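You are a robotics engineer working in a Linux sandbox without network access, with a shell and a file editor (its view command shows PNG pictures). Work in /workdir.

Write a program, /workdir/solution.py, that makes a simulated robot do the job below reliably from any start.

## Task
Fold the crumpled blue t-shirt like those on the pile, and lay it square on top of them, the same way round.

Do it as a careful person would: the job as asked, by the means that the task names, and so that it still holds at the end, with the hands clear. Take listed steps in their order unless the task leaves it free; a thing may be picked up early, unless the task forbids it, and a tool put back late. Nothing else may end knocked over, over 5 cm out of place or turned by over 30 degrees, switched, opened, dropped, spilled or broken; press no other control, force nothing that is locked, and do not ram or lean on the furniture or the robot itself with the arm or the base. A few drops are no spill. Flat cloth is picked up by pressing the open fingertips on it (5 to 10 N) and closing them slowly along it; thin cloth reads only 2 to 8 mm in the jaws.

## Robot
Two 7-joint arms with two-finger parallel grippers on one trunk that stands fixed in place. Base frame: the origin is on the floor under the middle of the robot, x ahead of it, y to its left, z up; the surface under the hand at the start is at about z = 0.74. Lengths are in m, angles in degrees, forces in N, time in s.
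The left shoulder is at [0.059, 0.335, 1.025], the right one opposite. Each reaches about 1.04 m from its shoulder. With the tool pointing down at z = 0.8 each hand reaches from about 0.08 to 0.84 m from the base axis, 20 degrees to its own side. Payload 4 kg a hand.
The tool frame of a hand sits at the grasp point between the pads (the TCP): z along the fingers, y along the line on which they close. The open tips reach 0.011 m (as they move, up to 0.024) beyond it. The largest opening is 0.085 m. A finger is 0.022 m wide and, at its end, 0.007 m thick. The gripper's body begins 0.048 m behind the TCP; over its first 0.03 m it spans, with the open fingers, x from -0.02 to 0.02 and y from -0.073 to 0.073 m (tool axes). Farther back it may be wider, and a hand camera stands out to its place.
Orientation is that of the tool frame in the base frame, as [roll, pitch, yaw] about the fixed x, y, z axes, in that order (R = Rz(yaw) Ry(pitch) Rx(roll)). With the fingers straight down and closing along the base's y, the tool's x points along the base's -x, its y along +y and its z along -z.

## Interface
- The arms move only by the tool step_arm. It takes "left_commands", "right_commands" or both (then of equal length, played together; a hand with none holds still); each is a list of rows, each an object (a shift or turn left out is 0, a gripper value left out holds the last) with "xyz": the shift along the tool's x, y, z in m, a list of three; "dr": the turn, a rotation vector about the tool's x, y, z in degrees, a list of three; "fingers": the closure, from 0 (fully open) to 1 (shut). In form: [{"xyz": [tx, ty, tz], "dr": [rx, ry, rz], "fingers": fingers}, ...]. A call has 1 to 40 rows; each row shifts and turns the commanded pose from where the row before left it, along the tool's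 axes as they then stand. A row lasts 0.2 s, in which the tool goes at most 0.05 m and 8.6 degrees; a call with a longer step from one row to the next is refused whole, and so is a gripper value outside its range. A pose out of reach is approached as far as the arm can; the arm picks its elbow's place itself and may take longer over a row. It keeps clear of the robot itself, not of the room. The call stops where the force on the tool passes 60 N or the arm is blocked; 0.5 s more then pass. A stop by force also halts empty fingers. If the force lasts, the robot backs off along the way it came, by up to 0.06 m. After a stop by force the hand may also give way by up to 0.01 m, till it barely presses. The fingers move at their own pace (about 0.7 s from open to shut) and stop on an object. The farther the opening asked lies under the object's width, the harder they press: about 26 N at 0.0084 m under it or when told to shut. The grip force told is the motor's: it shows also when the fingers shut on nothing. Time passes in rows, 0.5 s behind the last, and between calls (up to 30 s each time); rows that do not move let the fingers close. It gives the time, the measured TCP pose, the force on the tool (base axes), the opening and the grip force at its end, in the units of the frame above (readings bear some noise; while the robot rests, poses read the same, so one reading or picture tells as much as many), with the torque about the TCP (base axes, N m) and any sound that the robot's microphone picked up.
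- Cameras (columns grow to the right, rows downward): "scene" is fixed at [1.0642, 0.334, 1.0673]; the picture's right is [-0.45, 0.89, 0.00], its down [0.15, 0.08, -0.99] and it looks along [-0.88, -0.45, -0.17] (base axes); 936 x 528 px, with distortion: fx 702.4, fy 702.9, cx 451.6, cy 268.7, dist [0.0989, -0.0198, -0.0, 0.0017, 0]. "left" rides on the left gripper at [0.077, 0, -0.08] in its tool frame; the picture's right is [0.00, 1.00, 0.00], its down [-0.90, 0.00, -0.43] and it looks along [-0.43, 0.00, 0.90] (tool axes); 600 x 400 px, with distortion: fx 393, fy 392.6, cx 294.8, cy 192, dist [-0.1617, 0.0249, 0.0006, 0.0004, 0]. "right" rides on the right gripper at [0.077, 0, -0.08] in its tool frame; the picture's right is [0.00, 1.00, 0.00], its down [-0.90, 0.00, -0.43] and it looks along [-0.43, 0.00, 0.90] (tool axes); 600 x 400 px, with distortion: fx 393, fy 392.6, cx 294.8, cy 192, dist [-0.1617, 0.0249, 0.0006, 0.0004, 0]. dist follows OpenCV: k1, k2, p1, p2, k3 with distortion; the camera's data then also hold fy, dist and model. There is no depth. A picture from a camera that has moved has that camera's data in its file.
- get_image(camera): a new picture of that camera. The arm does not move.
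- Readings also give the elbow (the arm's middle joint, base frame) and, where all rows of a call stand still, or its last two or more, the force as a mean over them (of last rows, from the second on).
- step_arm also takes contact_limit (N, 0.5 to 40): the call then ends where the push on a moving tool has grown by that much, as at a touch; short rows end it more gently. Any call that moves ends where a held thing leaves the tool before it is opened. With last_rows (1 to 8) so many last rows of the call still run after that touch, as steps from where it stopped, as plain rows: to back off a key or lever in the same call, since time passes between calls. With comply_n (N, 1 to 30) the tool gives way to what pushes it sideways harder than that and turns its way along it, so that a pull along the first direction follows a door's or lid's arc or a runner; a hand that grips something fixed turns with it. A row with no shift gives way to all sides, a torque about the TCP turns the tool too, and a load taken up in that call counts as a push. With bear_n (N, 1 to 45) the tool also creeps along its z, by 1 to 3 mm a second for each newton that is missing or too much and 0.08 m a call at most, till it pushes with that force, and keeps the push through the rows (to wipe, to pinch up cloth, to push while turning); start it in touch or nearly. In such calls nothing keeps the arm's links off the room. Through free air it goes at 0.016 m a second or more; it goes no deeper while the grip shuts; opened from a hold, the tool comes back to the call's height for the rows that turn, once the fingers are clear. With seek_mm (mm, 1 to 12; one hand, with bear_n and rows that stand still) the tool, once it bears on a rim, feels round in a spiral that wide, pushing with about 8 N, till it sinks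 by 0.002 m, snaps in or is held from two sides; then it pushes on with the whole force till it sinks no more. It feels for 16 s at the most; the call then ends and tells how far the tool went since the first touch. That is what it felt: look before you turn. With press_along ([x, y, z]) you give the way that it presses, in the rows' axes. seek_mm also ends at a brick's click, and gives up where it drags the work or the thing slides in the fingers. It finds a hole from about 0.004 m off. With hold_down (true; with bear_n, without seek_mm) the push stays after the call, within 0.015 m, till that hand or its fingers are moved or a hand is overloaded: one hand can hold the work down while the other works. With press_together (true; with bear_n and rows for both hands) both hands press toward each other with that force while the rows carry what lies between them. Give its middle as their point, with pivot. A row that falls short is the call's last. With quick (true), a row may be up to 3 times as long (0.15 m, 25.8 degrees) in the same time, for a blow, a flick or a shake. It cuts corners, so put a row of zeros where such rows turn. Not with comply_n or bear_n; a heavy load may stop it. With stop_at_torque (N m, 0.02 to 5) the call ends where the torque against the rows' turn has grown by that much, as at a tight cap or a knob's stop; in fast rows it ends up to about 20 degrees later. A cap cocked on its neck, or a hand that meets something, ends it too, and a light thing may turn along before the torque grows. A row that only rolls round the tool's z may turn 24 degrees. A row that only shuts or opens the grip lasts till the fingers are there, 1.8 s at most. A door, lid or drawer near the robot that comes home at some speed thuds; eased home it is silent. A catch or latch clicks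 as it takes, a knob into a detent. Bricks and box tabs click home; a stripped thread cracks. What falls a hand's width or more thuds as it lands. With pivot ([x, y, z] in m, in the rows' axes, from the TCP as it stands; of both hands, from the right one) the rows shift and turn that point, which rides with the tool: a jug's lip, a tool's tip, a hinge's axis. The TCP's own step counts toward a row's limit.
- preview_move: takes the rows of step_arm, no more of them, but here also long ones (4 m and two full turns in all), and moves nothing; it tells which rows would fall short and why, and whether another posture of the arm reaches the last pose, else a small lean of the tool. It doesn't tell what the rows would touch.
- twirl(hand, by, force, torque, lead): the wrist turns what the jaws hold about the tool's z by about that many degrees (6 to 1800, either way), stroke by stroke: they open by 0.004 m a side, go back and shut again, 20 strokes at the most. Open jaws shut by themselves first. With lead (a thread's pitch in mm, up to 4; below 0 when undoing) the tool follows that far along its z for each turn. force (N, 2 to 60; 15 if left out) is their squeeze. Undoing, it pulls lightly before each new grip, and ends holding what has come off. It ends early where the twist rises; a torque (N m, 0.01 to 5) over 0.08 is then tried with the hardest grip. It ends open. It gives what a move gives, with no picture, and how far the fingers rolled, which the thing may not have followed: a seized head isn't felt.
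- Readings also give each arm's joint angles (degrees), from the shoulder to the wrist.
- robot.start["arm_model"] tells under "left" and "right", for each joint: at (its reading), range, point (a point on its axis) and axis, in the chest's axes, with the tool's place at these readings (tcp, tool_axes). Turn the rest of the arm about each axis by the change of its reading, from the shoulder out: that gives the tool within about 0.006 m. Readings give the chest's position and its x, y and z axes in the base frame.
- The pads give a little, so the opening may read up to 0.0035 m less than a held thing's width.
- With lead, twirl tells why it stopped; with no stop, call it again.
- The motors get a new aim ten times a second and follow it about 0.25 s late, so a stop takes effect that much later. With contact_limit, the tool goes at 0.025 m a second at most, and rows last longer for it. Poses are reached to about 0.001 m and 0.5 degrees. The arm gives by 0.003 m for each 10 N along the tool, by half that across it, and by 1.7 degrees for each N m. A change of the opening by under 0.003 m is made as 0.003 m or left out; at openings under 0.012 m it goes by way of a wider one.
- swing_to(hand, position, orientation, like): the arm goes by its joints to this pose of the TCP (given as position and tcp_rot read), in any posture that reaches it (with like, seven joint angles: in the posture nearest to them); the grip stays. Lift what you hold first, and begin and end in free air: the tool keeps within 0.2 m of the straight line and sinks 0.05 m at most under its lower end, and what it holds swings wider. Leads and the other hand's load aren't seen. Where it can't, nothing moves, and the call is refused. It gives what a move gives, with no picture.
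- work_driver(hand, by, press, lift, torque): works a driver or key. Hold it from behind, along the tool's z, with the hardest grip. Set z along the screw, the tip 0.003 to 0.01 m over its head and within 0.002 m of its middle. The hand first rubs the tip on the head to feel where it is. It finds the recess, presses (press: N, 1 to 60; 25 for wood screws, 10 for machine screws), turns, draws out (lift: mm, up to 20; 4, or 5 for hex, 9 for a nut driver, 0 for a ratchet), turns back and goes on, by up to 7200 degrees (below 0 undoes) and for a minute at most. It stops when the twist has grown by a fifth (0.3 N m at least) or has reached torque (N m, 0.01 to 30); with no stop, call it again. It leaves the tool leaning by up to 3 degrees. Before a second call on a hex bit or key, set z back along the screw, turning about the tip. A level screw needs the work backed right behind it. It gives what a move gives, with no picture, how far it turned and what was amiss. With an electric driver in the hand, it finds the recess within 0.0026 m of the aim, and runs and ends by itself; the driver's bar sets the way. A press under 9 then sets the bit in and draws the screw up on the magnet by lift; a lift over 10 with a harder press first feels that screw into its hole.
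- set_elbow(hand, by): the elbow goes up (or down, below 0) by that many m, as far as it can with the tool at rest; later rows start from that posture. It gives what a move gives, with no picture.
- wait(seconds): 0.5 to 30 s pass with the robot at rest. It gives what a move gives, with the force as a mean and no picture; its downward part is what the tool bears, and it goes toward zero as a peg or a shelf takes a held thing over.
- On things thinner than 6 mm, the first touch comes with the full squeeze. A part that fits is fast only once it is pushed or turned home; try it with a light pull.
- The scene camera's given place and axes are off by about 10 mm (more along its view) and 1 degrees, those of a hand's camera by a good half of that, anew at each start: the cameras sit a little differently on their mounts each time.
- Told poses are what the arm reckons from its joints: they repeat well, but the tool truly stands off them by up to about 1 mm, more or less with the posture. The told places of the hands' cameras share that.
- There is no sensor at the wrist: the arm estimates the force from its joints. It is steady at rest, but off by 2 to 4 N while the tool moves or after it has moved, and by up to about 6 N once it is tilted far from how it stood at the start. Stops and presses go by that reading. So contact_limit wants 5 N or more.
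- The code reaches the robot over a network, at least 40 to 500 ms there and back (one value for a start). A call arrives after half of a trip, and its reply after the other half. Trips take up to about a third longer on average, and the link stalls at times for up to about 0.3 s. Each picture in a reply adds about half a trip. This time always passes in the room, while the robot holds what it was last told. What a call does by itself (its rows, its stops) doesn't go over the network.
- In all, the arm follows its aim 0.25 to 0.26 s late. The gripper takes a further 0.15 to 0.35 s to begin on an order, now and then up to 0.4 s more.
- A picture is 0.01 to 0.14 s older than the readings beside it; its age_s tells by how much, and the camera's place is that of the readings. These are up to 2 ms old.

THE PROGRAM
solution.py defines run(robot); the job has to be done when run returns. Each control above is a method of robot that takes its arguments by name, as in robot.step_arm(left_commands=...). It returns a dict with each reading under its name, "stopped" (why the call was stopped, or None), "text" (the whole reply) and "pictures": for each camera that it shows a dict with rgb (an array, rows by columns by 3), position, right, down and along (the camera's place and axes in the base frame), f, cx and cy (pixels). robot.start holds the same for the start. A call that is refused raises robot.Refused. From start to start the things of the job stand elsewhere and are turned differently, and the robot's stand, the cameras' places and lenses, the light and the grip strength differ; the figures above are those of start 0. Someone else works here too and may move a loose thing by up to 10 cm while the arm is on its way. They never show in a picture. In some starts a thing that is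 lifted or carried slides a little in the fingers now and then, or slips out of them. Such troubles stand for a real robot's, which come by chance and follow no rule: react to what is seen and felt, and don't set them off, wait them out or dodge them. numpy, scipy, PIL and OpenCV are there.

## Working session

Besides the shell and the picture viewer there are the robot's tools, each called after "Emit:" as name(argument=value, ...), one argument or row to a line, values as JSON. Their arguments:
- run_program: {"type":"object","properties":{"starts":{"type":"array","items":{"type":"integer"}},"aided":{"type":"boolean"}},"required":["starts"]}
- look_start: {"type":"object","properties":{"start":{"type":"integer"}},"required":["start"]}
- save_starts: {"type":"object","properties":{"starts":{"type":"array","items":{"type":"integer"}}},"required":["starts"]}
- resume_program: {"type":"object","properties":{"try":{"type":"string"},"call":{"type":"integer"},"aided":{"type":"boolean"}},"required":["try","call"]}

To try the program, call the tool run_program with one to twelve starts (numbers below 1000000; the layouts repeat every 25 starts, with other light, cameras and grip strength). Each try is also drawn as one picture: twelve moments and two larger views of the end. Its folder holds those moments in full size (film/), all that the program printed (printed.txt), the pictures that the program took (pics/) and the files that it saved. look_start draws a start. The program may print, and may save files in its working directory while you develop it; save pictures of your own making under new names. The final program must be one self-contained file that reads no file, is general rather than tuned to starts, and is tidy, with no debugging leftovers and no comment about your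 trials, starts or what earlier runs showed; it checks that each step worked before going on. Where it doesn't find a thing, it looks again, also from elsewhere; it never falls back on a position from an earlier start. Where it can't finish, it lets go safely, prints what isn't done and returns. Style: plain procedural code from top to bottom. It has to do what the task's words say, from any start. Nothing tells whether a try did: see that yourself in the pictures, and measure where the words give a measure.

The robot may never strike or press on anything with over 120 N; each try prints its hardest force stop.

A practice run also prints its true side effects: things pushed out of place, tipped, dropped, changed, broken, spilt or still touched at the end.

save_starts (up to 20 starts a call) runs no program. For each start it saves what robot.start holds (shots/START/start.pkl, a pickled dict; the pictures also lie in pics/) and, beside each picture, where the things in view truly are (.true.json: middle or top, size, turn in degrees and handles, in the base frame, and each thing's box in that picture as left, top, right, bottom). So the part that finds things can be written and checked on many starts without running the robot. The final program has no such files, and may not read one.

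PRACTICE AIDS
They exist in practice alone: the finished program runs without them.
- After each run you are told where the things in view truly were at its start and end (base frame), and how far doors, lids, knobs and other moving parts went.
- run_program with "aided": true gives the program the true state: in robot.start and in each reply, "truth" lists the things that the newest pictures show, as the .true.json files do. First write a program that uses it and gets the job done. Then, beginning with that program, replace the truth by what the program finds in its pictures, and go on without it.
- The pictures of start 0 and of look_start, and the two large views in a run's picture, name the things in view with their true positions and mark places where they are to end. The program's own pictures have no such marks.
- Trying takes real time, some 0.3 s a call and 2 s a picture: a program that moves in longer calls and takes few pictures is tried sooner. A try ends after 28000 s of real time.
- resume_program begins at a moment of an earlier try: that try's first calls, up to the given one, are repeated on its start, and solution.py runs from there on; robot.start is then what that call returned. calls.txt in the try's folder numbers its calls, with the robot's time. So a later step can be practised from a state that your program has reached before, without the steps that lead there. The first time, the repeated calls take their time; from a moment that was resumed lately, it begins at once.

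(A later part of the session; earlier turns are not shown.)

Emit:
run_program(
  starts=[400,445,426,455,487,485,517,515,532,564,556,591],
  aided=true,
)

```text
start 400: the program ran to its end; ended at 266 s after 91 calls; force stops 0; side effects: none; picture: runs/024_start400/film.png
truly, at the start (base frame, m): works t-shirt middle [0.534, -0.022, 0.771], its own corners (two of the hem, then the upper outer ends) [[0.459, -0.029, 0.742], [0.496, -0.126, 0.741], [0.623, -0.007, 0.741], [0.364, -0.054, 0.741]], the middle of its top edge [0.544, 0.011, 0.742], 16% lying open; folded works t-shirt middle [0.539, -0.44, 0.789], turned -90.0 degrees; folded works t-shirt middle [0.55, -0.432, 0.769], turned -89.0 degrees; folded works t-shirt middle [0.546, -0.442, 0.749], turned -91.0 degrees
truly, at the end (base frame, m): works t-shirt middle [0.507, -0.447, 0.812], its own corners (two of the hem, then the upper outer ends) [[0.633, -0.381, 0.806], [0.658, -0.563, 0.812], [0.605, -0.538, 0.816], [0.551, -0.415, 0.823]], the middle of its top edge [0.689, -0.446, 0.8], 29% lying open

start 445: the program ran to its end; ended at 157 s after 64 calls; force stops 7, the hardest at 83 N; side effects: none; picture: runs/024_start445/film.png
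truly, at the start (base frame, m): works t-shirt middle [0.477, -0.332, 0.77], its own corners (two of the hem, then the upper outer ends) [[0.402, -0.344, 0.742], [0.444, -0.438, 0.741], [0.565, -0.312, 0.741], [0.308, -0.373, 0.741]], the middle of its top edge [0.484, -0.299, 0.742], 16% lying open; folded works t-shirt middle [0.439, -0.74, 0.789], turned -90.0 degrees; folded works t-shirt middle [0.45, -0.732, 0.769], turned -89.0 degrees; folded works t-shirt middle [0.446, -0.742, 0.749], turned -91.0 degrees
truly, at the end (base frame, m): works t-shirt middle [0.402, 0.002, 0.746], its own corners (two of the hem, then the upper outer ends) [[0.715, 0.227, 0.747], [0.726, -0.229, 0.751], [0.274, -0.342, 0.741], [0.264, 0.317, 0.758]], the middle of its top edge [0.397, 0.003, 0.746], 70% lying open

start 426: the program ran to its end; ended at 241 s after 66 calls; force stops 0; side effects: none; picture: runs/024_start426/film.png
truly, at the start (base frame, m): works t-shirt middle [0.559, 0.282, 0.77], its own corners (two of the hem, then the upper outer ends) [[0.49, 0.248, 0.742], [0.559, 0.171, 0.741], [0.637, 0.327, 0.741], [0.41, 0.193, 0.741]], the middle of its top edge [0.556, 0.316, 0.742], 16% lying open; folded works t-shirt middle [0.489, -0.19, 0.789], turned -90.0 degrees; folded works t-shirt middle [0.5, -0.182, 0.769], turned -89.0 degrees; folded works t-shirt middle [0.496, -0.192, 0.749], turned -91.0 degrees
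truly, at the end (base frame, m): works t-shirt middle [0.431, 0.389, 0.747], its own corners (two of the hem, then the upper outer ends) [[0.598, 0.276, 0.767], [0.303, -0.004, 0.742], [0.699, 0.265, 0.746], [0.332, 0.731, 0.752]], the middle of its top edge [0.543, 0.61, 0.742], 57% lying open; folded works t-shirt middle [0.489, -0.19, 0.789], turned -90.0 degrees; folded works t-shirt middle [0.5, -0.182, 0.769], turned -89.0 degrees; folded works t-shirt middle [0.496, -0.192, 0.749], turned -91.0 degrees

start 455: the program ran to its end; ended at 281 s after 106 calls; force stops 0; side effects: none; picture: runs/024_start455/film.png
truly, at the start (base frame, m): works t-shirt middle [0.607, -0.129, 0.77], its own corners (two of the hem, then the upper outer ends) [[0.539, -0.165, 0.742], [0.61, -0.239, 0.741], [0.683, -0.081, 0.741], [0.461, -0.223, 0.741]], the middle of its top edge [0.603, -0.095, 0.742], 16% lying open; folded works t-shirt middle [0.589, -0.54, 0.789], turned -90.0 degrees; folded works t-shirt middle [0.6, -0.532, 0.769], turned -89.0 degrees; folded works t-shirt middle [0.596, -0.542, 0.749], turned -91.0 degrees
truly, at the end (base frame, m): works t-shirt middle [0.564, -0.555, 0.813], its own corners (two of the hem, then the upper outer ends) [[0.669, -0.486, 0.814], [0.665, -0.664, 0.803], [0.671, -0.616, 0.81], [0.649, -0.503, 0.811]], the middle of its top edge [0.756, -0.544, 0.8], 30% lying open

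start 487: the program ran to its end; ended at 222 s after 66 calls; force stops 0; side effects: none; picture: runs/024_start487/film.png
truly, at the start (base frame, m): works t-shirt middle [0.466, -0.155, 0.77], its own corners (two of the hem, then the upper outer ends) [[0.391, -0.174, 0.742], [0.444, -0.263, 0.741], [0.55, -0.126, 0.741], [0.302, -0.213, 0.741]], the middle of its top edge [0.469, -0.12, 0.742], 16% lying open; folded works t-shirt middle [0.439, -0.54, 0.789], turned -90.0 degrees; folded works t-shirt middle [0.45, -0.532, 0.769], turned -89.0 degrees; folded works t-shirt middle [0.446, -0.542, 0.749], turned -91.0 degrees
truly, at the end (base frame, m): works t-shirt middle [0.466, 0.019, 0.746], its own corners (two of the hem, then the upper outer ends) [[0.821, 0.259, 0.749], [0.825, -0.209, 0.752], [0.287, -0.265, 0.742], [0.276, 0.302, 0.741]], the middle of its top edge [0.255, 0.009, 0.742], 90% lying open; folded works t-shirt middle [0.439, -0.54, 0.789], turned -90.0 degrees; folded works t-shirt middle [0.45, -0.532, 0.769], turned -89.0 degrees; folded works t-shirt middle [0.446, -0.542, 0.749], turned -91.0 degrees

start 485: the program ran to its end; ended at 357 s after 124 calls; force stops 0; side effects: wt pile was pushed out of place; picture: runs/024_start485/film.png
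truly, at the start (base frame, m): works t-shirt middle [0.55, 0.468, 0.771], its own corners (two of the hem, then the upper outer ends) [[0.474, 0.466, 0.742], [0.505, 0.367, 0.741], [0.64, 0.477, 0.741], [0.378, 0.448, 0.741]], the middle of its top edge [0.562, 0.5, 0.742], 16% lying open; folded works t-shirt middle [0.439, 0.06, 0.789], turned -90.0 degrees; folded works t-shirt middle [0.45, 0.068, 0.769], turned -89.0 degrees; folded works t-shirt middle [0.446, 0.058, 0.749], turned -91.0 degrees
truly, at the end (base frame, m): works t-shirt middle [0.416, -0.204, 0.814], its own corners (two of the hem, then the upper outer ends) [[0.531, -0.089, 0.8], [0.504, -0.347, 0.79], [0.474, -0.307, 0.82], [0.524, -0.141, 0.801]], the middle of its top edge [0.622, -0.223, 0.8], 32% lying open

start 517: the program ran to its end; ended at 341 s after 103 calls; force stops 0; side effects: none; picture: runs/024_start517/film.png
truly, at the start (base frame, m): works t-shirt middle [0.52, 0.131, 0.77], its own corners (two of the hem, then the upper outer ends) [[0.443, 0.124, 0.742], [0.48, 0.027, 0.741], [0.608, 0.145, 0.741], [0.349, 0.1, 0.741]], the middle of its top edge [0.529, 0.164, 0.742], 16% lying open; folded works t-shirt middle [0.489, -0.29, 0.789], turned -90.0 degrees; folded works t-shirt middle [0.5, -0.282, 0.769], turned -89.0 degrees
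truly, at the end (base frame, m): works t-shirt middle [0.457, -0.294, 0.814], its own corners (two of the hem, then the upper outer ends) [[0.631, -0.205, 0.805], [0.564, -0.389, 0.803], [0.545, -0.375, 0.826], [0.546, -0.216, 0.807]], the middle of its top edge [0.636, -0.3, 0.8], 28% lying open

start 515: the program ran to its end; ended at 328 s after 119 calls; force stops 0; side effects: none; picture: runs/024_start515/film.png
truly, at the start (base frame, m): works t-shirt middle [0.572, -0.294, 0.77], its own corners (two of the hem, then the upper outer ends) [[0.508, -0.336, 0.742], [0.585, -0.404, 0.741], [0.644, -0.24, 0.741], [0.435, -0.4, 0.741]], the middle of its top edge [0.564, -0.261, 0.742], 16% lying open; folded works t-shirt middle [0.589, -0.69, 0.789], turned -90.0 degrees; folded works t-shirt middle [0.6, -0.682, 0.769], turned -89.0 degrees; folded works t-shirt middle [0.596, -0.692, 0.749], turned -91.0 degrees
truly, at the end (base frame, m): works t-shirt middle [0.56, -0.701, 0.813], its own corners (two of the hem, then the upper outer ends) [[0.683, -0.628, 0.808], [0.721, -0.83, 0.806], [0.647, -0.787, 0.805], [0.646, -0.634, 0.831]], the middle of its top edge [0.737, -0.719, 0.8], 29% lying open

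start 532: the program ran to its end; ended at 312 s after 118 calls; force stops 0; side effects: wt pile was pushed out of place; picture: runs/024_start532/film.png
truly, at the start (base frame, m): works t-shirt middle [0.629, -0.24, 0.77], its own corners (two of the hem, then the upper outer ends) [[0.559, -0.27, 0.742], [0.624, -0.35, 0.741], [0.708, -0.199, 0.741], [0.476, -0.322, 0.741]], the middle of its top edge [0.627, -0.206, 0.742], 16% lying open; folded works t-shirt middle [0.539, -0.64, 0.789], turned -90.0 degrees; folded works t-shirt middle [0.55, -0.632, 0.769], turned -89.0 degrees
truly, at the end (base frame, m): works t-shirt middle [0.512, -0.446, 0.812], its own corners (two of the hem, then the upper outer ends) [[0.626, -0.363, 0.801], [0.637, -0.577, 0.803], [0.547, -0.491, 0.816], [0.584, -0.363, 0.819]], the middle of its top edge [0.711, -0.45, 0.8], 31% lying open

start 564: the program ran to its end; ended at 295 s after 92 calls; force stops 0; side effects: none; picture: runs/024_start564/film.png
truly, at the start (base frame, m): works t-shirt middle [0.554, 0.339, 0.77], its own corners (two of the hem, then the upper outer ends) [[0.501, 0.283, 0.742], [0.593, 0.235, 0.741], [0.61, 0.408, 0.741], [0.446, 0.202, 0.741]], the middle of its top edge [0.539, 0.37, 0.742], 16% lying open; folded works t-shirt middle [0.489, -0.09, 0.789], turned -90.0 degrees; folded works t-shirt middle [0.5, -0.082, 0.769], turned -89.0 degrees; folded works t-shirt middle [0.496, -0.092, 0.749], turned -91.0 degrees
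truly, at the end (base frame, m): works t-shirt middle [0.598, 0.149, 0.751], its own corners (two of the hem, then the upper outer ends) [[0.961, 0.309, 0.743], [0.832, -0.082, 0.741], [0.412, 0.073, 0.768], [0.408, 0.381, 0.742]], the middle of its top edge [0.298, 0.095, 0.742], 62% lying open

start 556: the program ran to its end; ended at 247 s after 93 calls; force stops 0; side effects: none; picture: runs/024_start556/film.png
truly, at the start (base frame, m): works t-shirt middle [0.494, 0.071, 0.77], its own corners (two of the hem, then the upper outer ends) [[0.421, 0.049, 0.742], [0.476, -0.038, 0.741], [0.577, 0.104, 0.741], [0.333, 0.006, 0.741]], the middle of its top edge [0.496, 0.106, 0.742], 16% lying open; folded works t-shirt middle [0.439, -0.34, 0.789], turned -90.0 degrees; folded works t-shirt middle [0.45, -0.332, 0.769], turned -89.0 degrees; folded works t-shirt middle [0.446, -0.342, 0.749], turned -91.0 degrees
truly, at the end (base frame, m): works t-shirt middle [0.409, -0.343, 0.813], its own corners (two of the hem, then the upper outer ends) [[0.542, -0.262, 0.805], [0.548, -0.435, 0.803], [0.497, -0.418, 0.824], [0.489, -0.276, 0.825]], the middle of its top edge [0.587, -0.327, 0.8], 28% lying open

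start 591: the program ran to its end; ended at 343 s after 124 calls; force stops 0; side effects: none; picture: runs/024_start591/film.png
truly, at the start (base frame, m): works t-shirt middle [0.59, 0.13, 0.77], its own corners (two of the hem, then the upper outer ends) [[0.54, 0.072, 0.742], [0.633, 0.029, 0.741], [0.643, 0.202, 0.741], [0.488, -0.01, 0.741]], the middle of its top edge [0.573, 0.161, 0.742], 16% lying open; folded works t-shirt middle [0.589, -0.29, 0.789], turned -90.0 degrees; folded works t-shirt middle [0.6, -0.282, 0.769], turned -89.0 degrees; folded works t-shirt middle [0.596, -0.292, 0.749], turned -91.0 degrees
truly, at the end (base frame, m): works t-shirt middle [0.558, -0.298, 0.814], its own corners (two of the hem, then the upper outer ends) [[0.68, -0.181, 0.801], [0.672, -0.411, 0.816], [0.628, -0.397, 0.825], [0.632, -0.24, 0.804]], the middle of its top edge [0.738, -0.292, 0.8], 29% lying open
```

```bash
cd /workdir; for s in 400 445 426 455 487 485 517 515 532 564 556 591; do echo "=== $s"; cat runs/024_start$s/printed.txt | tail -5; done; cat dev/wrap2.py
```

```text
=== 400
=== 445
=== 426
=== 455
=== 487
=== 485
=== 517
=== 515
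=== 532
=== 564
=== 556
=== 591


# ---- dev wrapper ----
import sys as _sys, os as _os, time as _time, traceback as _tb, pickle as _pk
_D = {"n": 0, "truth": []}
def _start():
    return int(_os.getcwd().split("start")[-1].split("_")[0])
def _fmt(x):
    if isinstance(x, dict):
        return "{" + ", ".join("%s: %s" % (k, _fmt(v)) for k, v in x.items() if k not in ("mask", "outline")) + "}"
    if isinstance(x, np.ndarray):
        return str(np.round(x, 3).tolist())
    if isinstance(x, (tuple, list)):
        return "(" + ", ".join(_fmt(v) for v in x) + ")"
    if isinstance(x, (float, np.floating)):
        return "%.3f" % x
    return str(x)
class _Proxy:
    def __init__(s, robot):
        s.r = robot; s.start = robot.start; s.Refused = robot.Refused
    def __getattr__(s, name):
        f = getattr(s.r, name)
        def g(**kw):
            t0 = _time.time(); s0 = readings.get("t", 0)
            try:
                r = f(**kw)
            except s.Refused as e:
                print("   REFUSED", name, e); raise
            _D["n"] += 1
            if name == "get_image":
                for t in r.get("truth", []):
                    if t["name"] == "works t-shirt": _D["shirt"] = t
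                _D["truth"] = r.get("truth", [])
                return r
            hands = [h for h in HANDS if h + "_commands" in kw or kw.get("hand") == h]
            txt = [l[:150] for l in r["text"].split("\n") if l and not l.startswith(("t:", "left_", "right_", "chest", "left joints", "right joints"))]
            print("   #%d %s t=%.1f dt=%.1f real=%.0f" % (_D["n"], name[:5], r["t"], r["t"] - s0, _time.time() - t0), " ".join("%s p%s%s F%s w%.4f q%s" % (h[0], np.round(_st(r, h)[:3], 3).tolist(), np.round(_st(r, h)[3:]).astype(int).tolist(), [int(a) for a in r[h + "_force"]], r[h + "_gripper_width"], [int(a) for a in r[h + "_joint angles"]]) for h in hands), txt or "")
            fr = _sys._getframe(1); names = []
            while fr: names.append(fr.f_code.co_name); fr = fr.f_back
            if "lay_on_pile" in names and "carry" in names: s.r.get_image(camera="scene")
            return r
        return g
def _st(r, h):
    old = dict(readings); readings.update(r); x = stance(h); readings.clear(); readings.update(old); return x
_w0 = widths
def widths(points, frame, stations):
    if _sys._getframe(1).f_code.co_name in ("fold_sides", "find_fold"):
        st = stations if len(stations) > 3 else np.r_[0.07, 0.13, 0.2, 0.27, stations[0]]
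        print("  edges", _fmt(np.array([[side_edge(points, frame, h, t) for t in st] for h in HANDS])), "len", _fmt(np.array([ends(points, frame, a)[1] for a in (-0.09, 0, 0.09)])))
    return _w0(points, frame, stations)
def _trace(name, enter):
    f = globals()[name]
    def g(*a, **k):
        if enter: print(">", name, "t=%.0f" % readings.get("t", 0), "call", _D["n"], *[_fmt(x) for x in a[1:] if isinstance(x, (str, float)) or name == "pinch"])
        r = f(*a, **k)
        if r is not None or not enter: print("<", name, _fmt(r))
        return r
    globals()[name] = g
for _n in "survey slide_pile take_two_tips lay_out fold_sleeve fold_hem_corner fold_in_half lay_on_pile let_go pinch take_off".split():
    if _n in globals(): _trace(_n, True)
for _n in "pile_outline logo_height hem_frame find_collar unflatness find_fold misfit_on_pile shift_for_lane shift_for_reach choose_lane".split():
    if _n in globals(): _trace(_n, False)
def _save(image, tag):
    cv2.imwrite("o_%03d_%s.png" % (_D["n"], tag), np.clip(image[:, :, ::-1], 0, 255).astype(np.uint8))
def _caller():
    f = _sys._getframe(2)
    while f.f_code.co_name in ("g", "look_at_shirt", "shirt_view", "_sv", "_pv", "_rect"): f = f.f_back
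    return f.f_code.co_name
_pv0, _rect0 = plan_view, rectified
def _pv(pictures, z):
    im = _pv0(pictures, z); _save(im, _caller())
    t = _D.get("shirt", {})
    print("  view", _D["n"], _caller(), t.get("own_corners"), t.get("neck"), t.get("lies_open"), t.get("top_z"))
    return im
def _rect(picture, z):
    r = _rect0(picture, z)
    c = _sys._getframe(1).f_code.co_name
    if c in ("misfit_on_pile", "fold_sleeve", "pile_outline"):
        _save(r[0], c)
        if c in ("misfit_on_pile", "pile_outline"):
            print("  truth", [(t["name"][:6], t["centre"], t.get("yaw"), t.get("size"), t.get("corners"), t.get("top_z"), t.get("neck")) for t in _D["truth"] if "shirt" in t["name"]])
    return r
plan_view, rectified = _pv, _rect
_run = run
def run(robot):
    out = _sys.stdout
    _sys.stdout = open("log.txt", "w", buffering=1)
    try:
        _variant(_start())
        print("tune", TUNE if "TUNE" in globals() else None)
        _run(_Proxy(robot))
        print("mounts", _fmt({h: m * 1000 for h, m in mounts.items()}))
    except Exception as e:
        _tb.print_exc(file=_sys.stdout)
        out.write("EXC %r\n" % (e,))
    _sys.stdout = out
```

```bash
cd /workdir; for s in 400 455 556; do echo "=== $s"; grep -v '^   #' runs/024_start$s/log.txt | cut -c1-260; done
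```

```text
=== 400
tune {'hem': 0.06, 'wipe': 0.04, 'half_wipe': 0.0, 'half': 0.085, 'inset': 0.035, 'taut': 0.0, 'over': 0.012, 'sink': 0.0, 'moves': 5}
> survey t=0 call 0
  view 5 survey [[0.459, -0.029, 0.742], [0.496, -0.126, 0.741], [0.623, -0.007, 0.741], [0.364, -0.054, 0.741]] [0.544, 0.011, 0.742] 0.16 0.843
< logo_height 0.794
  truth [('works ', [0.534, -0.022, 0.771], None, None, [[0.629, -0.133, 0.766], [0.608, 0.108, 0.742], [0.377, 0.01, 0.745], [0.368, -0.079, 0.745]], 0.843, [0.544, 0.011, 0.742])]
< pile_outline {frame: [0.535, -0.441, 0.883], length: 0.356, width: 0.276, top: 0.794, logo: (-0.006, 0.000)}
  view 11 table_edges [[0.459, -0.029, 0.742], [0.496, -0.126, 0.741], [0.623, -0.007, 0.741], [0.364, -0.054, 0.741]] [0.544, 0.011, 0.742] 0.16 0.843
< survey ({front: 0.300, back: 1.034, right: -0.850, left: 0.546}, {frame: [0.535, -0.441, 0.883], length: 0.356, width: 0.276, top: 0.794, logo: (-0.006, 0.000)})
< choose_lane ([0.3, 0.099, -4.0], 0.024)
< choose_lane ([0.3, -0.001, 0.0], 0.020)
< shift_for_lane 0.000
< choose_lane ([0.3, 0.099, -4.0], 0.024)
> slide_pile t=25 call 11 0.000
  view 14 spread_shirt [[0.459, -0.029, 0.742], [0.496, -0.126, 0.741], [0.623, -0.007, 0.741], [0.364, -0.054, 0.741]] [0.544, 0.011, 0.742] 0.16 0.843
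< hem_frame None
< find_collar None
> take_two_tips t=36 call 14
> pinch t=41 call 15 {left: ([0.379, -0.059], -20)} [0.529, -0.028] 0.400
  view 20 take_two_tips [[0.532, 0.125, 0.762], [0.634, -0.043, 0.754], [0.483, -0.087, 0.743], [0.49, 0.393, 1.115]] [0.526, 0.214, 0.789] 0.25 1.138
> pinch t=60 call 20 {right: ([0.466, -0.075], 10)} [0.5, 0.389] 0.400
> lay_out t=67 call 22 0.450 -0.490 0.760
< lay_out [0.362, -0.233]
  view 29 spread_shirt [[0.834, 0.358, 0.741], [0.813, -0.094, 0.741], [0.383, -0.231, 0.756], [0.35, 0.458, 0.757]] [0.488, 0.107, 0.767] 0.71 0.771
< hem_frame [0.159, 0.119, 1.766]
> pinch t=89 call 29 {left: ([0.817, 0.343], 0), right: ([0.812, -0.075], 0)} [0.585, 0.131]
> lay_out t=102 call 31 0.640 0.665 0.472
< lay_out [0.946, -0.176]
  view 38 spread_shirt [[1.01, 0.268, 0.758], [0.938, -0.176, 0.741], [0.422, -0.148, 0.741], [0.473, 0.328, 0.757]] [0.331, 0.083, 0.742] 0.92 0.77
< hem_frame [0.305, 0.088, -3.786]
< unflatness 0.014
> fold_sleeve t=124 call 38 left
> pinch t=124 call 38 {left: ([0.473, 0.348], -3.786)} [0.66, 0.064]
> fold_sleeve t=142 call 45 right
> pinch t=142 call 45 {right: ([0.437, -0.189], -3.786)} [0.66, 0.064]
  view 55 fold_sides [[0.969, 0.257, 0.753], [0.935, -0.176, 0.742], [0.419, 0.017, 0.753], [0.464, 0.099, 0.749]] [0.333, 0.08, 0.742] 0.6 0.778
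> fold_hem_corner t=161 call 55 left
> pinch t=161 call 55 {left: ([0.966, 0.229], 0)} [0.685, 0.055]
> fold_hem_corner t=182 call 60 right
> pinch t=182 call 60 {right: ([0.919, -0.162], 0)} [0.685, 0.055]
  view 68 fold_sides [[0.97, 0.078, 0.765], [0.983, -0.007, 0.768], [0.428, 0.015, 0.758], [0.469, 0.099, 0.749]] [0.333, 0.08, 0.742] 0.48 0.779
  edges [[0.13, 0.133, 0.134, 0.131, 0.128, 0.123, 0.117, 0.108, 0.09], [0.139, 0.14, 0.139, 0.139, 0.135, 0.13, 0.127, 0.121, 0.112]] len [0.7, 0.691, 0.671]
> fold_in_half t=205 call 68
> pinch t=205 call 68 {left: ([0.974, 0.116], 0), right: ([0.963, -0.047], 0)} [0.647, 0.061]
< shift_for_reach 0.000
> slide_pile t=223 call 72 0.000
  truth [('works ', [0.508, 0.072, 0.754], None, None, [[0.665, 0.21, 0.757], [0.35, 0.204, 0.742], [0.342, -0.045, 0.75], [0.64, -0.069, 0.768]], 0.803, [0.333, 0.08, 0.742])]
< pile_outline {frame: [0.535, -0.441, 1.035], length: 0.356, width: 0.278, top: 0.794, logo: (-0.006, 0.000)}
  view 78 fold_and_stack [[0.377, 0.126, 0.746], [0.391, 0.039, 0.788], [0.423, 0.015, 0.749], [0.468, 0.099, 0.748]] [0.333, 0.08, 0.742] 0.27 0.803
  edges [[0.133, 0.136, 0.138, 0.139, 0.141], [0.133, 0.135, 0.138, 0.14, 0.141]] len [0.351, 0.358, 0.36]
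< find_fold ([0.662, 0.068, -2.294], 0.281)
> lay_on_pile t=231 call 78 0.281
> pinch t=231 call 78 {left: ([0.646, 0.174], 87.706), right: ([0.638, -0.037], -92.294)} [0.462, 0.076] 0.200 12
  truth [('works ', [0.507, -0.447, 0.812], None, None, [[0.678, -0.579, 0.808], [0.676, -0.32, 0.812], [0.358, -0.302, 0.819], [0.361, -0.576, 0.824]], 0.836, [0.689, -0.446, 0.8])]
< misfit_on_pile (0.021, 0.012, 1.268)
Setback: the shirt does not lie square on the pile.
> let_go t=261 call 87
> slide_pile t=266 call 88 0.000
The job is not done: the shirt does not lie square on the pile.
mounts {left: [-2.905, 2.845, -9.792, 7.67, -2.717, -3.331], right: [-8.007, -2.273, 6.613, 2.31, -2.411, 4.575]}
=== 455
tune {'hem': 0.06, 'wipe': 0.04, 'half_wipe': 0.04, 'half': 0.085, 'inset': 0.035, 'taut': 0.0, 'over': 0.012, 'sink': 0.0, 'moves': 5}
> survey t=0 call 0
  view 5 survey [[0.539, -0.165, 0.742], [0.61, -0.239, 0.741], [0.683, -0.081, 0.741], [0.461, -0.223, 0.741]] [0.603, -0.095, 0.742] 0.16 0.843
< logo_height 0.792
  truth [('works ', [0.607, -0.129, 0.77], None, None, [[0.737, -0.196, 0.765], [0.625, 0.02, 0.742], [0.449, -0.159, 0.745], [0.474, -0.245, 0.745]], 0.843, [0.603, -0.095, 0.742])]
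< pile_outline {frame: [0.586, -0.541, 0.852], length: 0.354, width: 0.274, top: 0.792, logo: (-0.007, 0.000)}
  view 11 table_edges [[0.539, -0.165, 0.742], [0.61, -0.239, 0.741], [0.683, -0.081, 0.741], [0.461, -0.223, 0.741]] [0.603, -0.095, 0.742] 0.16 0.843
< survey ({front: 0.352, back: 1.038, right: -0.950, left: 0.446}, {frame: [0.586, -0.541, 0.852], length: 0.354, width: 0.274, top: 0.792, logo: (-0.007, 0.000)})
< choose_lane ([0.322, -0.001, 0.0], 0.062)
< choose_lane ([0.322, -0.041, 0.0], 0.066)
< shift_for_lane 0.000
< choose_lane ([0.322, -0.001, 0.0], 0.062)
> slide_pile t=24 call 11 0.000
  view 14 spread_shirt [[0.539, -0.165, 0.742], [0.61, -0.239, 0.741], [0.683, -0.081, 0.741], [0.461, -0.223, 0.741]] [0.603, -0.095, 0.742] 0.16 0.843
< hem_frame None
< find_collar None
> take_two_tips t=34 call 14
> pinch t=39 call 15 {left: ([0.476, -0.217], -20)} [0.606, -0.137] 0.400
  view 20 take_two_tips [[0.59, 0.06, 0.765], [0.609, -0.123, 0.742], [0.612, -0.168, 0.741], [0.545, 0.279, 1.114]] [0.594, 0.164, 0.775] 0.22 1.143
> pinch t=58 call 20 {right: ([0.635, -0.171], 10)} [0.552, 0.289] 0.400
> lay_out t=69 call 22 0.450 -0.490 0.760
< lay_out [0.411, -0.325]
  view 29 spread_shirt [[0.876, 0.237, 0.743], [0.865, -0.229, 0.742], [0.4, -0.314, 0.741], [0.429, 0.352, 0.767]] [0.569, 0.017, 0.746] 0.69 0.774
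< hem_frame [0.189, 0.017, -0.8]
> pinch t=90 call 29 {left: ([0.855, 0.215], 0), right: ([0.843, -0.205], 0)} [0.624, 0.015]
> lay_out t=102 call 31 0.640 0.665 0.472
< lay_out [0.983, -0.218]
  view 38 spread_shirt [[1.005, 0.228, 0.742], [1.004, -0.23, 0.746], [0.436, -0.244, 0.746], [0.436, 0.255, 0.745]] [0.341, -0.007, 0.74] 0.91 0.768
< hem_frame [0.318, -0.012, 1.238]
< unflatness 0.008
> fold_sleeve t=120 call 38 left
> pinch t=120 call 38 {left: ([0.462, 0.274], 1.238)} [0.668, -0.001]
> fold_sleeve t=136 call 45 right
> pinch t=136 call 45 {right: ([0.473, -0.264], 1.238)} [0.668, -0.001]
  view 55 fold_sides [[0.955, 0.22, 0.742], [0.965, -0.238, 0.745], [0.429, -0.051, 0.752], [0.441, 0.015, 0.755]] [0.341, -0.005, 0.74] 0.6 0.782
> fold_hem_corner t=152 call 55 left
> pinch t=152 call 55 {left: ([0.955, 0.186], 0)} [0.697, -0.01]
> fold_hem_corner t=171 call 60 right
> pinch t=171 call 60 {right: ([0.95, -0.209], 0)} [0.697, -0.01]
  view 68 fold_sides [[0.978, 0.063, 0.75], [0.989, -0.034, 0.763], [0.432, -0.051, 0.754], [0.443, 0.015, 0.755]] [0.341, -0.005, 0.74] 0.52 0.783
  edges [[0.134, 0.135, 0.137, 0.141, 0.142, 0.14, 0.139, 0.138, 0.128], [0.132, 0.132, 0.133, 0.137, 0.138, 0.136, 0.131, 0.129, 0.122]] len [0.697, 0.691, 0.696]
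> fold_in_half t=187 call 68
> pinch t=187 call 68 {left: ([0.987, 0.111], 0), right: ([0.991, -0.099], 0)} [0.669, -0.002]
< shift_for_reach 0.151
> slide_pile t=208 call 72 0.151
  truth [('works ', [0.521, -0.008, 0.753], None, None, [[0.675, -0.148, 0.764], [0.661, 0.135, 0.752], [0.344, 0.115, 0.753], [0.357, -0.132, 0.756]], 0.798, [0.341, -0.005, 0.74])]
< pile_outline {frame: [0.586, -0.541, 0.857], length: 0.354, width: 0.274, top: 0.792, logo: (-0.007, 0.001)}
  truth [('works ', [0.521, -0.008, 0.753], None, None, [[0.675, -0.148, 0.764], [0.661, 0.135, 0.752], [0.344, 0.115, 0.753], [0.357, -0.132, 0.756]], 0.798, [0.341, -0.005, 0.74])]
< pile_outline {frame: [0.583, -0.385, 2.195], length: 0.355, width: 0.274, top: 0.792, logo: (-0.007, 0.001)}
  truth [('works ', [0.521, -0.008, 0.753], None, None, [[0.675, -0.148, 0.764], [0.661, 0.135, 0.752], [0.344, 0.115, 0.753], [0.357, -0.132, 0.756]], 0.798, [0.341, -0.005, 0.74])]
< pile_outline {frame: [0.583, -0.385, 2.129], length: 0.354, width: 0.274, top: 0.792, logo: (-0.006, 0.001)}
  view 86 fold_and_stack [[0.391, 0.049, 0.758], [0.416, -0.04, 0.758], [0.431, -0.05, 0.749], [0.442, 0.015, 0.752]] [0.341, -0.005, 0.74] 0.28 0.798
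  edges [[0.132, 0.135, 0.137, 0.142, 0.143], [0.133, 0.134, 0.135, 0.14, 0.143]] len [0.363, 0.365, 0.358]
< find_fold ([0.681, -0.004, 1.018], 0.284)
> lay_on_pile t=232 call 86 0.284
> pinch t=232 call 86 {left: ([0.659, 0.102], 91.018), right: ([0.663, -0.112], -88.982)} [0.481, -0.008] 0.200 12
  truth [('works ', [0.566, -0.391, 0.813], None, None, [[0.739, -0.522, 0.81], [0.745, -0.254, 0.815], [0.409, -0.259, 0.829], [0.411, -0.531, 0.818]], 0.841, [0.757, -0.376, 0.8])]
< misfit_on_pile (0.014, 0.012, 0.653)
> slide_pile t=265 call 95 0.000
  truth [('works ', [0.566, -0.391, 0.813], None, None, [[0.739, -0.522, 0.81], [0.745, -0.254, 0.815], [0.409, -0.259, 0.829], [0.411, -0.531, 0.818]], 0.841, [0.757, -0.376, 0.8])]
< pile_outline {frame: [0.585, -0.388, 1.758], length: 0.387, width: 0.293, top: 0.792, logo: (0.020, 0.007)}
  truth [('works ', [0.564, -0.555, 0.813], None, None, [[0.735, -0.689, 0.81], [0.746, -0.421, 0.815], [0.41, -0.418, 0.829], [0.406, -0.691, 0.818]], 0.841, [0.756, -0.544, 0.8])]
< pile_outline {frame: [0.582, -0.553, 0.707], length: 0.386, width: 0.294, top: 0.792, logo: (0.020, 0.007)}
The shirt lies folded on the pile.
mounts {left: [2.506, 8.769, 0.792, -0.412, 1.457, -6.673], right: [3.744, -7.127, -6.513, 0.954, 1.396, -8.035]}
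=== 556
tune {'hem': 0.06, 'wipe': 0.04, 'half_wipe': 0.04, 'half': 0.085, 'inset': 0.035, 'taut': 0.0, 'over': 0.03, 'sink': 0.03, 'moves': 5}
> survey t=0 call 0
  view 5 survey [[0.421, 0.049, 0.742], [0.476, -0.038, 0.741], [0.577, 0.104, 0.741], [0.333, 0.006, 0.741]] [0.496, 0.106, 0.742] 0.16 0.843
  view 8 survey [[0.421, 0.049, 0.742], [0.476, -0.038, 0.741], [0.577, 0.104, 0.741], [0.333, 0.006, 0.741]] [0.496, 0.106, 0.742] 0.16 0.843
< logo_height 0.796
  truth [('works ', [0.494, 0.071, 0.77], None, None, [[0.609, -0.02, 0.765], [0.54, 0.213, 0.742], [0.333, 0.071, 0.745], [0.341, -0.018, 0.745]], 0.843, [0.496, 0.106, 0.742])]
< pile_outline {frame: [0.436, -0.34, 0.88], length: 0.354, width: 0.276, top: 0.796, logo: (-0.007, 0.000)}
  view 14 table_edges [[0.421, 0.049, 0.742], [0.476, -0.038, 0.741], [0.577, 0.104, 0.741], [0.333, 0.006, 0.741]] [0.496, 0.106, 0.742] 0.16 0.843
< survey ({front: 0.200, back: 0.964, right: -0.748, left: 0.650}, {frame: [0.436, -0.34, 0.88], length: 0.354, width: 0.276, top: 0.796, logo: (-0.007, 0.000)})
< choose_lane ([0.2, 0.26, -8.0], 0.008)
< choose_lane ([0.24, 0.01, 0.0], 0.001)
< shift_for_lane 0.000
< choose_lane ([0.2, 0.26, -8.0], 0.008)
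> slide_pile t=25 call 14 0.000
  view 17 spread_shirt [[0.421, 0.049, 0.742], [0.476, -0.038, 0.741], [0.577, 0.104, 0.741], [0.333, 0.006, 0.741]] [0.496, 0.106, 0.742] 0.16 0.843
< hem_frame None
< find_collar None
> take_two_tips t=37 call 17
> pinch t=41 call 18 {left: ([0.348, 0.005], -20)} [0.491, 0.064] 0.400
  view 23 take_two_tips [[0.416, 0.288, 0.766], [0.494, 0.128, 0.744], [0.424, 0.07, 0.741], [0.389, 0.553, 1.112]] [0.457, 0.404, 0.781] 0.24 1.137
> pinch t=60 call 23 {right: ([0.407, 0.078], 10)} [0.4, 0.55] 0.400
> lay_out t=67 call 25 0.450 -0.490 0.760
< lay_out [0.262, -0.083]
  view 32 spread_shirt [[0.691, 0.488, 0.742], [0.701, 0.037, 0.742], [0.279, -0.082, 0.753], [0.248, 0.593, 0.755]] [0.412, 0.254, 0.746] 0.68 0.774
< hem_frame [0.043, 0.257, 1.165]
> pinch t=89 call 32 {left: ([0.697, 0.475], 0), right: ([0.7, 0.058], 0)} [0.481, 0.266]
> lay_out t=98 call 34 0.640 0.665 0.472
< lay_out [0.826, -0.046]
  view 41 spread_shirt [[0.897, 0.397, 0.742], [0.837, -0.048, 0.742], [0.331, 0.009, 0.741], [0.386, 0.467, 0.742]] [0.253, 0.241, 0.742] 0.89 0.769
< hem_frame [0.225, 0.252, -7.194]
< unflatness 0.015
> fold_sleeve t=118 call 41 left
> pinch t=118 call 41 {left: ([0.407, 0.5], -7.194)} [0.575, 0.207]
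> fold_sleeve t=136 call 48 right
> pinch t=136 call 48 {right: ([0.341, -0.025], -7.194)} [0.575, 0.207]
  view 58 fold_sides [[0.887, 0.407, 0.749], [0.825, -0.057, 0.748], [0.346, 0.167, 0.757], [0.356, 0.281, 0.752]] [0.255, 0.245, 0.742] 0.59 0.776
> fold_hem_corner t=153 call 58 left
> pinch t=153 call 58 {left: ([0.877, 0.379], 0)} [0.606, 0.2]
> fold_hem_corner t=170 call 63 right
> pinch t=170 call 63 {right: ([0.822, -0.025], 0)} [0.606, 0.2]
  view 71 fold_sides [[0.889, 0.218, 0.774], [0.877, 0.114, 0.752], [0.356, 0.164, 0.759], [0.357, 0.281, 0.752]] [0.257, 0.243, 0.742] 0.48 0.777
  edges [[0.134, 0.136, 0.137, 0.14, 0.142, 0.14, 0.136, 0.128, 0.119], [0.136, 0.133, 0.129, 0.125, 0.121, 0.118, 0.112, 0.103, 0.095]] len [0.691, 0.687, 0.686]
> fold_in_half t=190 call 71
> pinch t=190 call 71 {left: ([0.894, 0.269], 0), right: ([0.872, 0.094], 0)} [0.57, 0.215]
< shift_for_reach 0.000
> slide_pile t=209 call 75 0.000
  truth [('works ', [0.422, 0.226, 0.754], None, None, [[0.576, 0.344, 0.757], [0.289, 0.376, 0.75], [0.257, 0.113, 0.76], [0.556, 0.078, 0.755]], 0.802, [0.257, 0.243, 0.742])]
< pile_outline {frame: [0.436, -0.34, 0.892], length: 0.354, width: 0.276, top: 0.796, logo: (-0.007, 0.001)}
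  view 81 fold_and_stack [[0.311, 0.29, 0.802], [0.269, 0.184, 0.753], [0.351, 0.164, 0.751], [0.353, 0.279, 0.749]] [0.257, 0.243, 0.742] 0.26 0.802
  edges [[0.136, 0.136, 0.137, 0.137, 0.139], [0.136, 0.136, 0.139, 0.141, 0.137]] len [0.352, 0.355, 0.349]
< find_fold ([0.576, 0.214, -5.677], 0.276)
> lay_on_pile t=216 call 81 0.276
> pinch t=216 call 81 {left: ([0.567, 0.318], 84.323), right: ([0.546, 0.113], -95.677)} [0.377, 0.233] 0.200 12
  truth [('works ', [0.409, -0.343, 0.813], None, None, [[0.577, -0.475, 0.805], [0.558, -0.193, 0.814], [0.254, -0.221, 0.817], [0.272, -0.483, 0.822]], 0.842, [0.587, -0.327, 0.8])]
< misfit_on_pile (0.012, 0.013, 5.153)
> slide_pile t=247 call 90 0.000
The shirt lies folded on the pile.
mounts {left: [-3.74, 4.52, 6.35, 2.118, -1.403, 0.968], right: [-1.917, -0.313, -8.531, -1.945, 5.41, -8.384]}
```

```bash
cd /workdir; ls shots | head -30; cat shots/0/pics/*scene*.true.json 2>/dev/null | head -c 3000; ls start0/pics; ls runs/024_start400 runs/024_start400/pics | head -80
```

```text
0
1
10
11
12
13
14
15
16
17
18
19
2
20
21
22
23
24
25
26
27
3
4
5
6
7
8
9
{"time_s": 0.0, "things": [{"name": "works t-shirt", "centre": [0.534, -0.022, 0.771], "corners": [[0.629, -0.133, 0.766], [0.608, 0.108, 0.742], [0.377, 0.01, 0.745], [0.368, -0.079, 0.745]], "top_z": 0.843, "own_corners": [[0.459, -0.029, 0.742], [0.496, -0.126, 0.741], [0.623, -0.007, 0.741], [0.364, -0.054, 0.741]], "lies_open": 0.16, "neck": [0.544, 0.011, 0.742], "box": [217, 394, 511, 541]}, {"name": "folded works t-shirt", "centre": [0.539, -0.44, 0.789], "size": [0.286, 0.372, 0.02], "yaw": -90.0, "tilt": 0, "foot_top_z": [0.779, 0.799], "box": [-42, 333, 268, 464]}, {"name": "folded works t-shirt", "centre": [0.55, -0.432, 0.769], "size": [0.286, 0.372, 0.02], "yaw":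 -89.0, "tilt": 0, "foot_top_z": [0.756, 0.781], "box": [-43, 369, 270, 488]}, {"name": "folded works t-shirt", "centre": [0.546, -0.442, 0.749], "size": [0.286, 0.372, 0.02], "yaw": -91.0, "tilt": 0, "foot_top_z": [0.736, 0.762], "box": [-43, 384, 272, 504]}]}000_left.json
000_left.png
000_right.json
000_right.png
000_scene.json
000_scene.png
runs/024_start400:
calls.txt
film
film.png
log.txt
o_005_survey.png
o_011_pile_outline.png
o_011_table_edges.png
o_014_spread_shirt.png
o_020_take_two_tips.png
o_029_spread_shirt.png
o_038_spread_shirt.png
o_042_fold_sleeve.png
o_049_fold_sleeve.png
o_055_fold_sides.png
o_068_fold_sides.png
o_075_pile_outline.png
o_078_fold_and_stack.png
o_087_misfit_on_pile.png
pics
printed.txt
solution.py

runs/024_start400/pics:
000_left.json
000_left.png
000_right.json
000_right.png
000_scene.json
000_scene.png
006_left.json
006_left.png
007_right.json
007_right.png
010_left.json
010_left.png
011_right.json
011_right.png
013_left.json
013_left.png
014_right.json
014_right.png
017_left.json
017_left.png
018_right.json
018_right.png
026_right.json
026_right.png
038_left.json
038_left.png
039_right.json
039_right.png
052_left.json
052_left.png
053_right.json
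053_right.png
058_right.json
058_right.png
067_left.json
067_left.png
073_left.json
073_left.png
074_right.json
074_right.png
089_left.json
089_left.png
090_right.json
090_right.png
098_left.json
098_left.png
099_right.json
099_right.png
101_left.json
101_left.png
102_right.json
102_right.png
107_scene.json
107_scene.png
109_scene.json
109_scene.png
```

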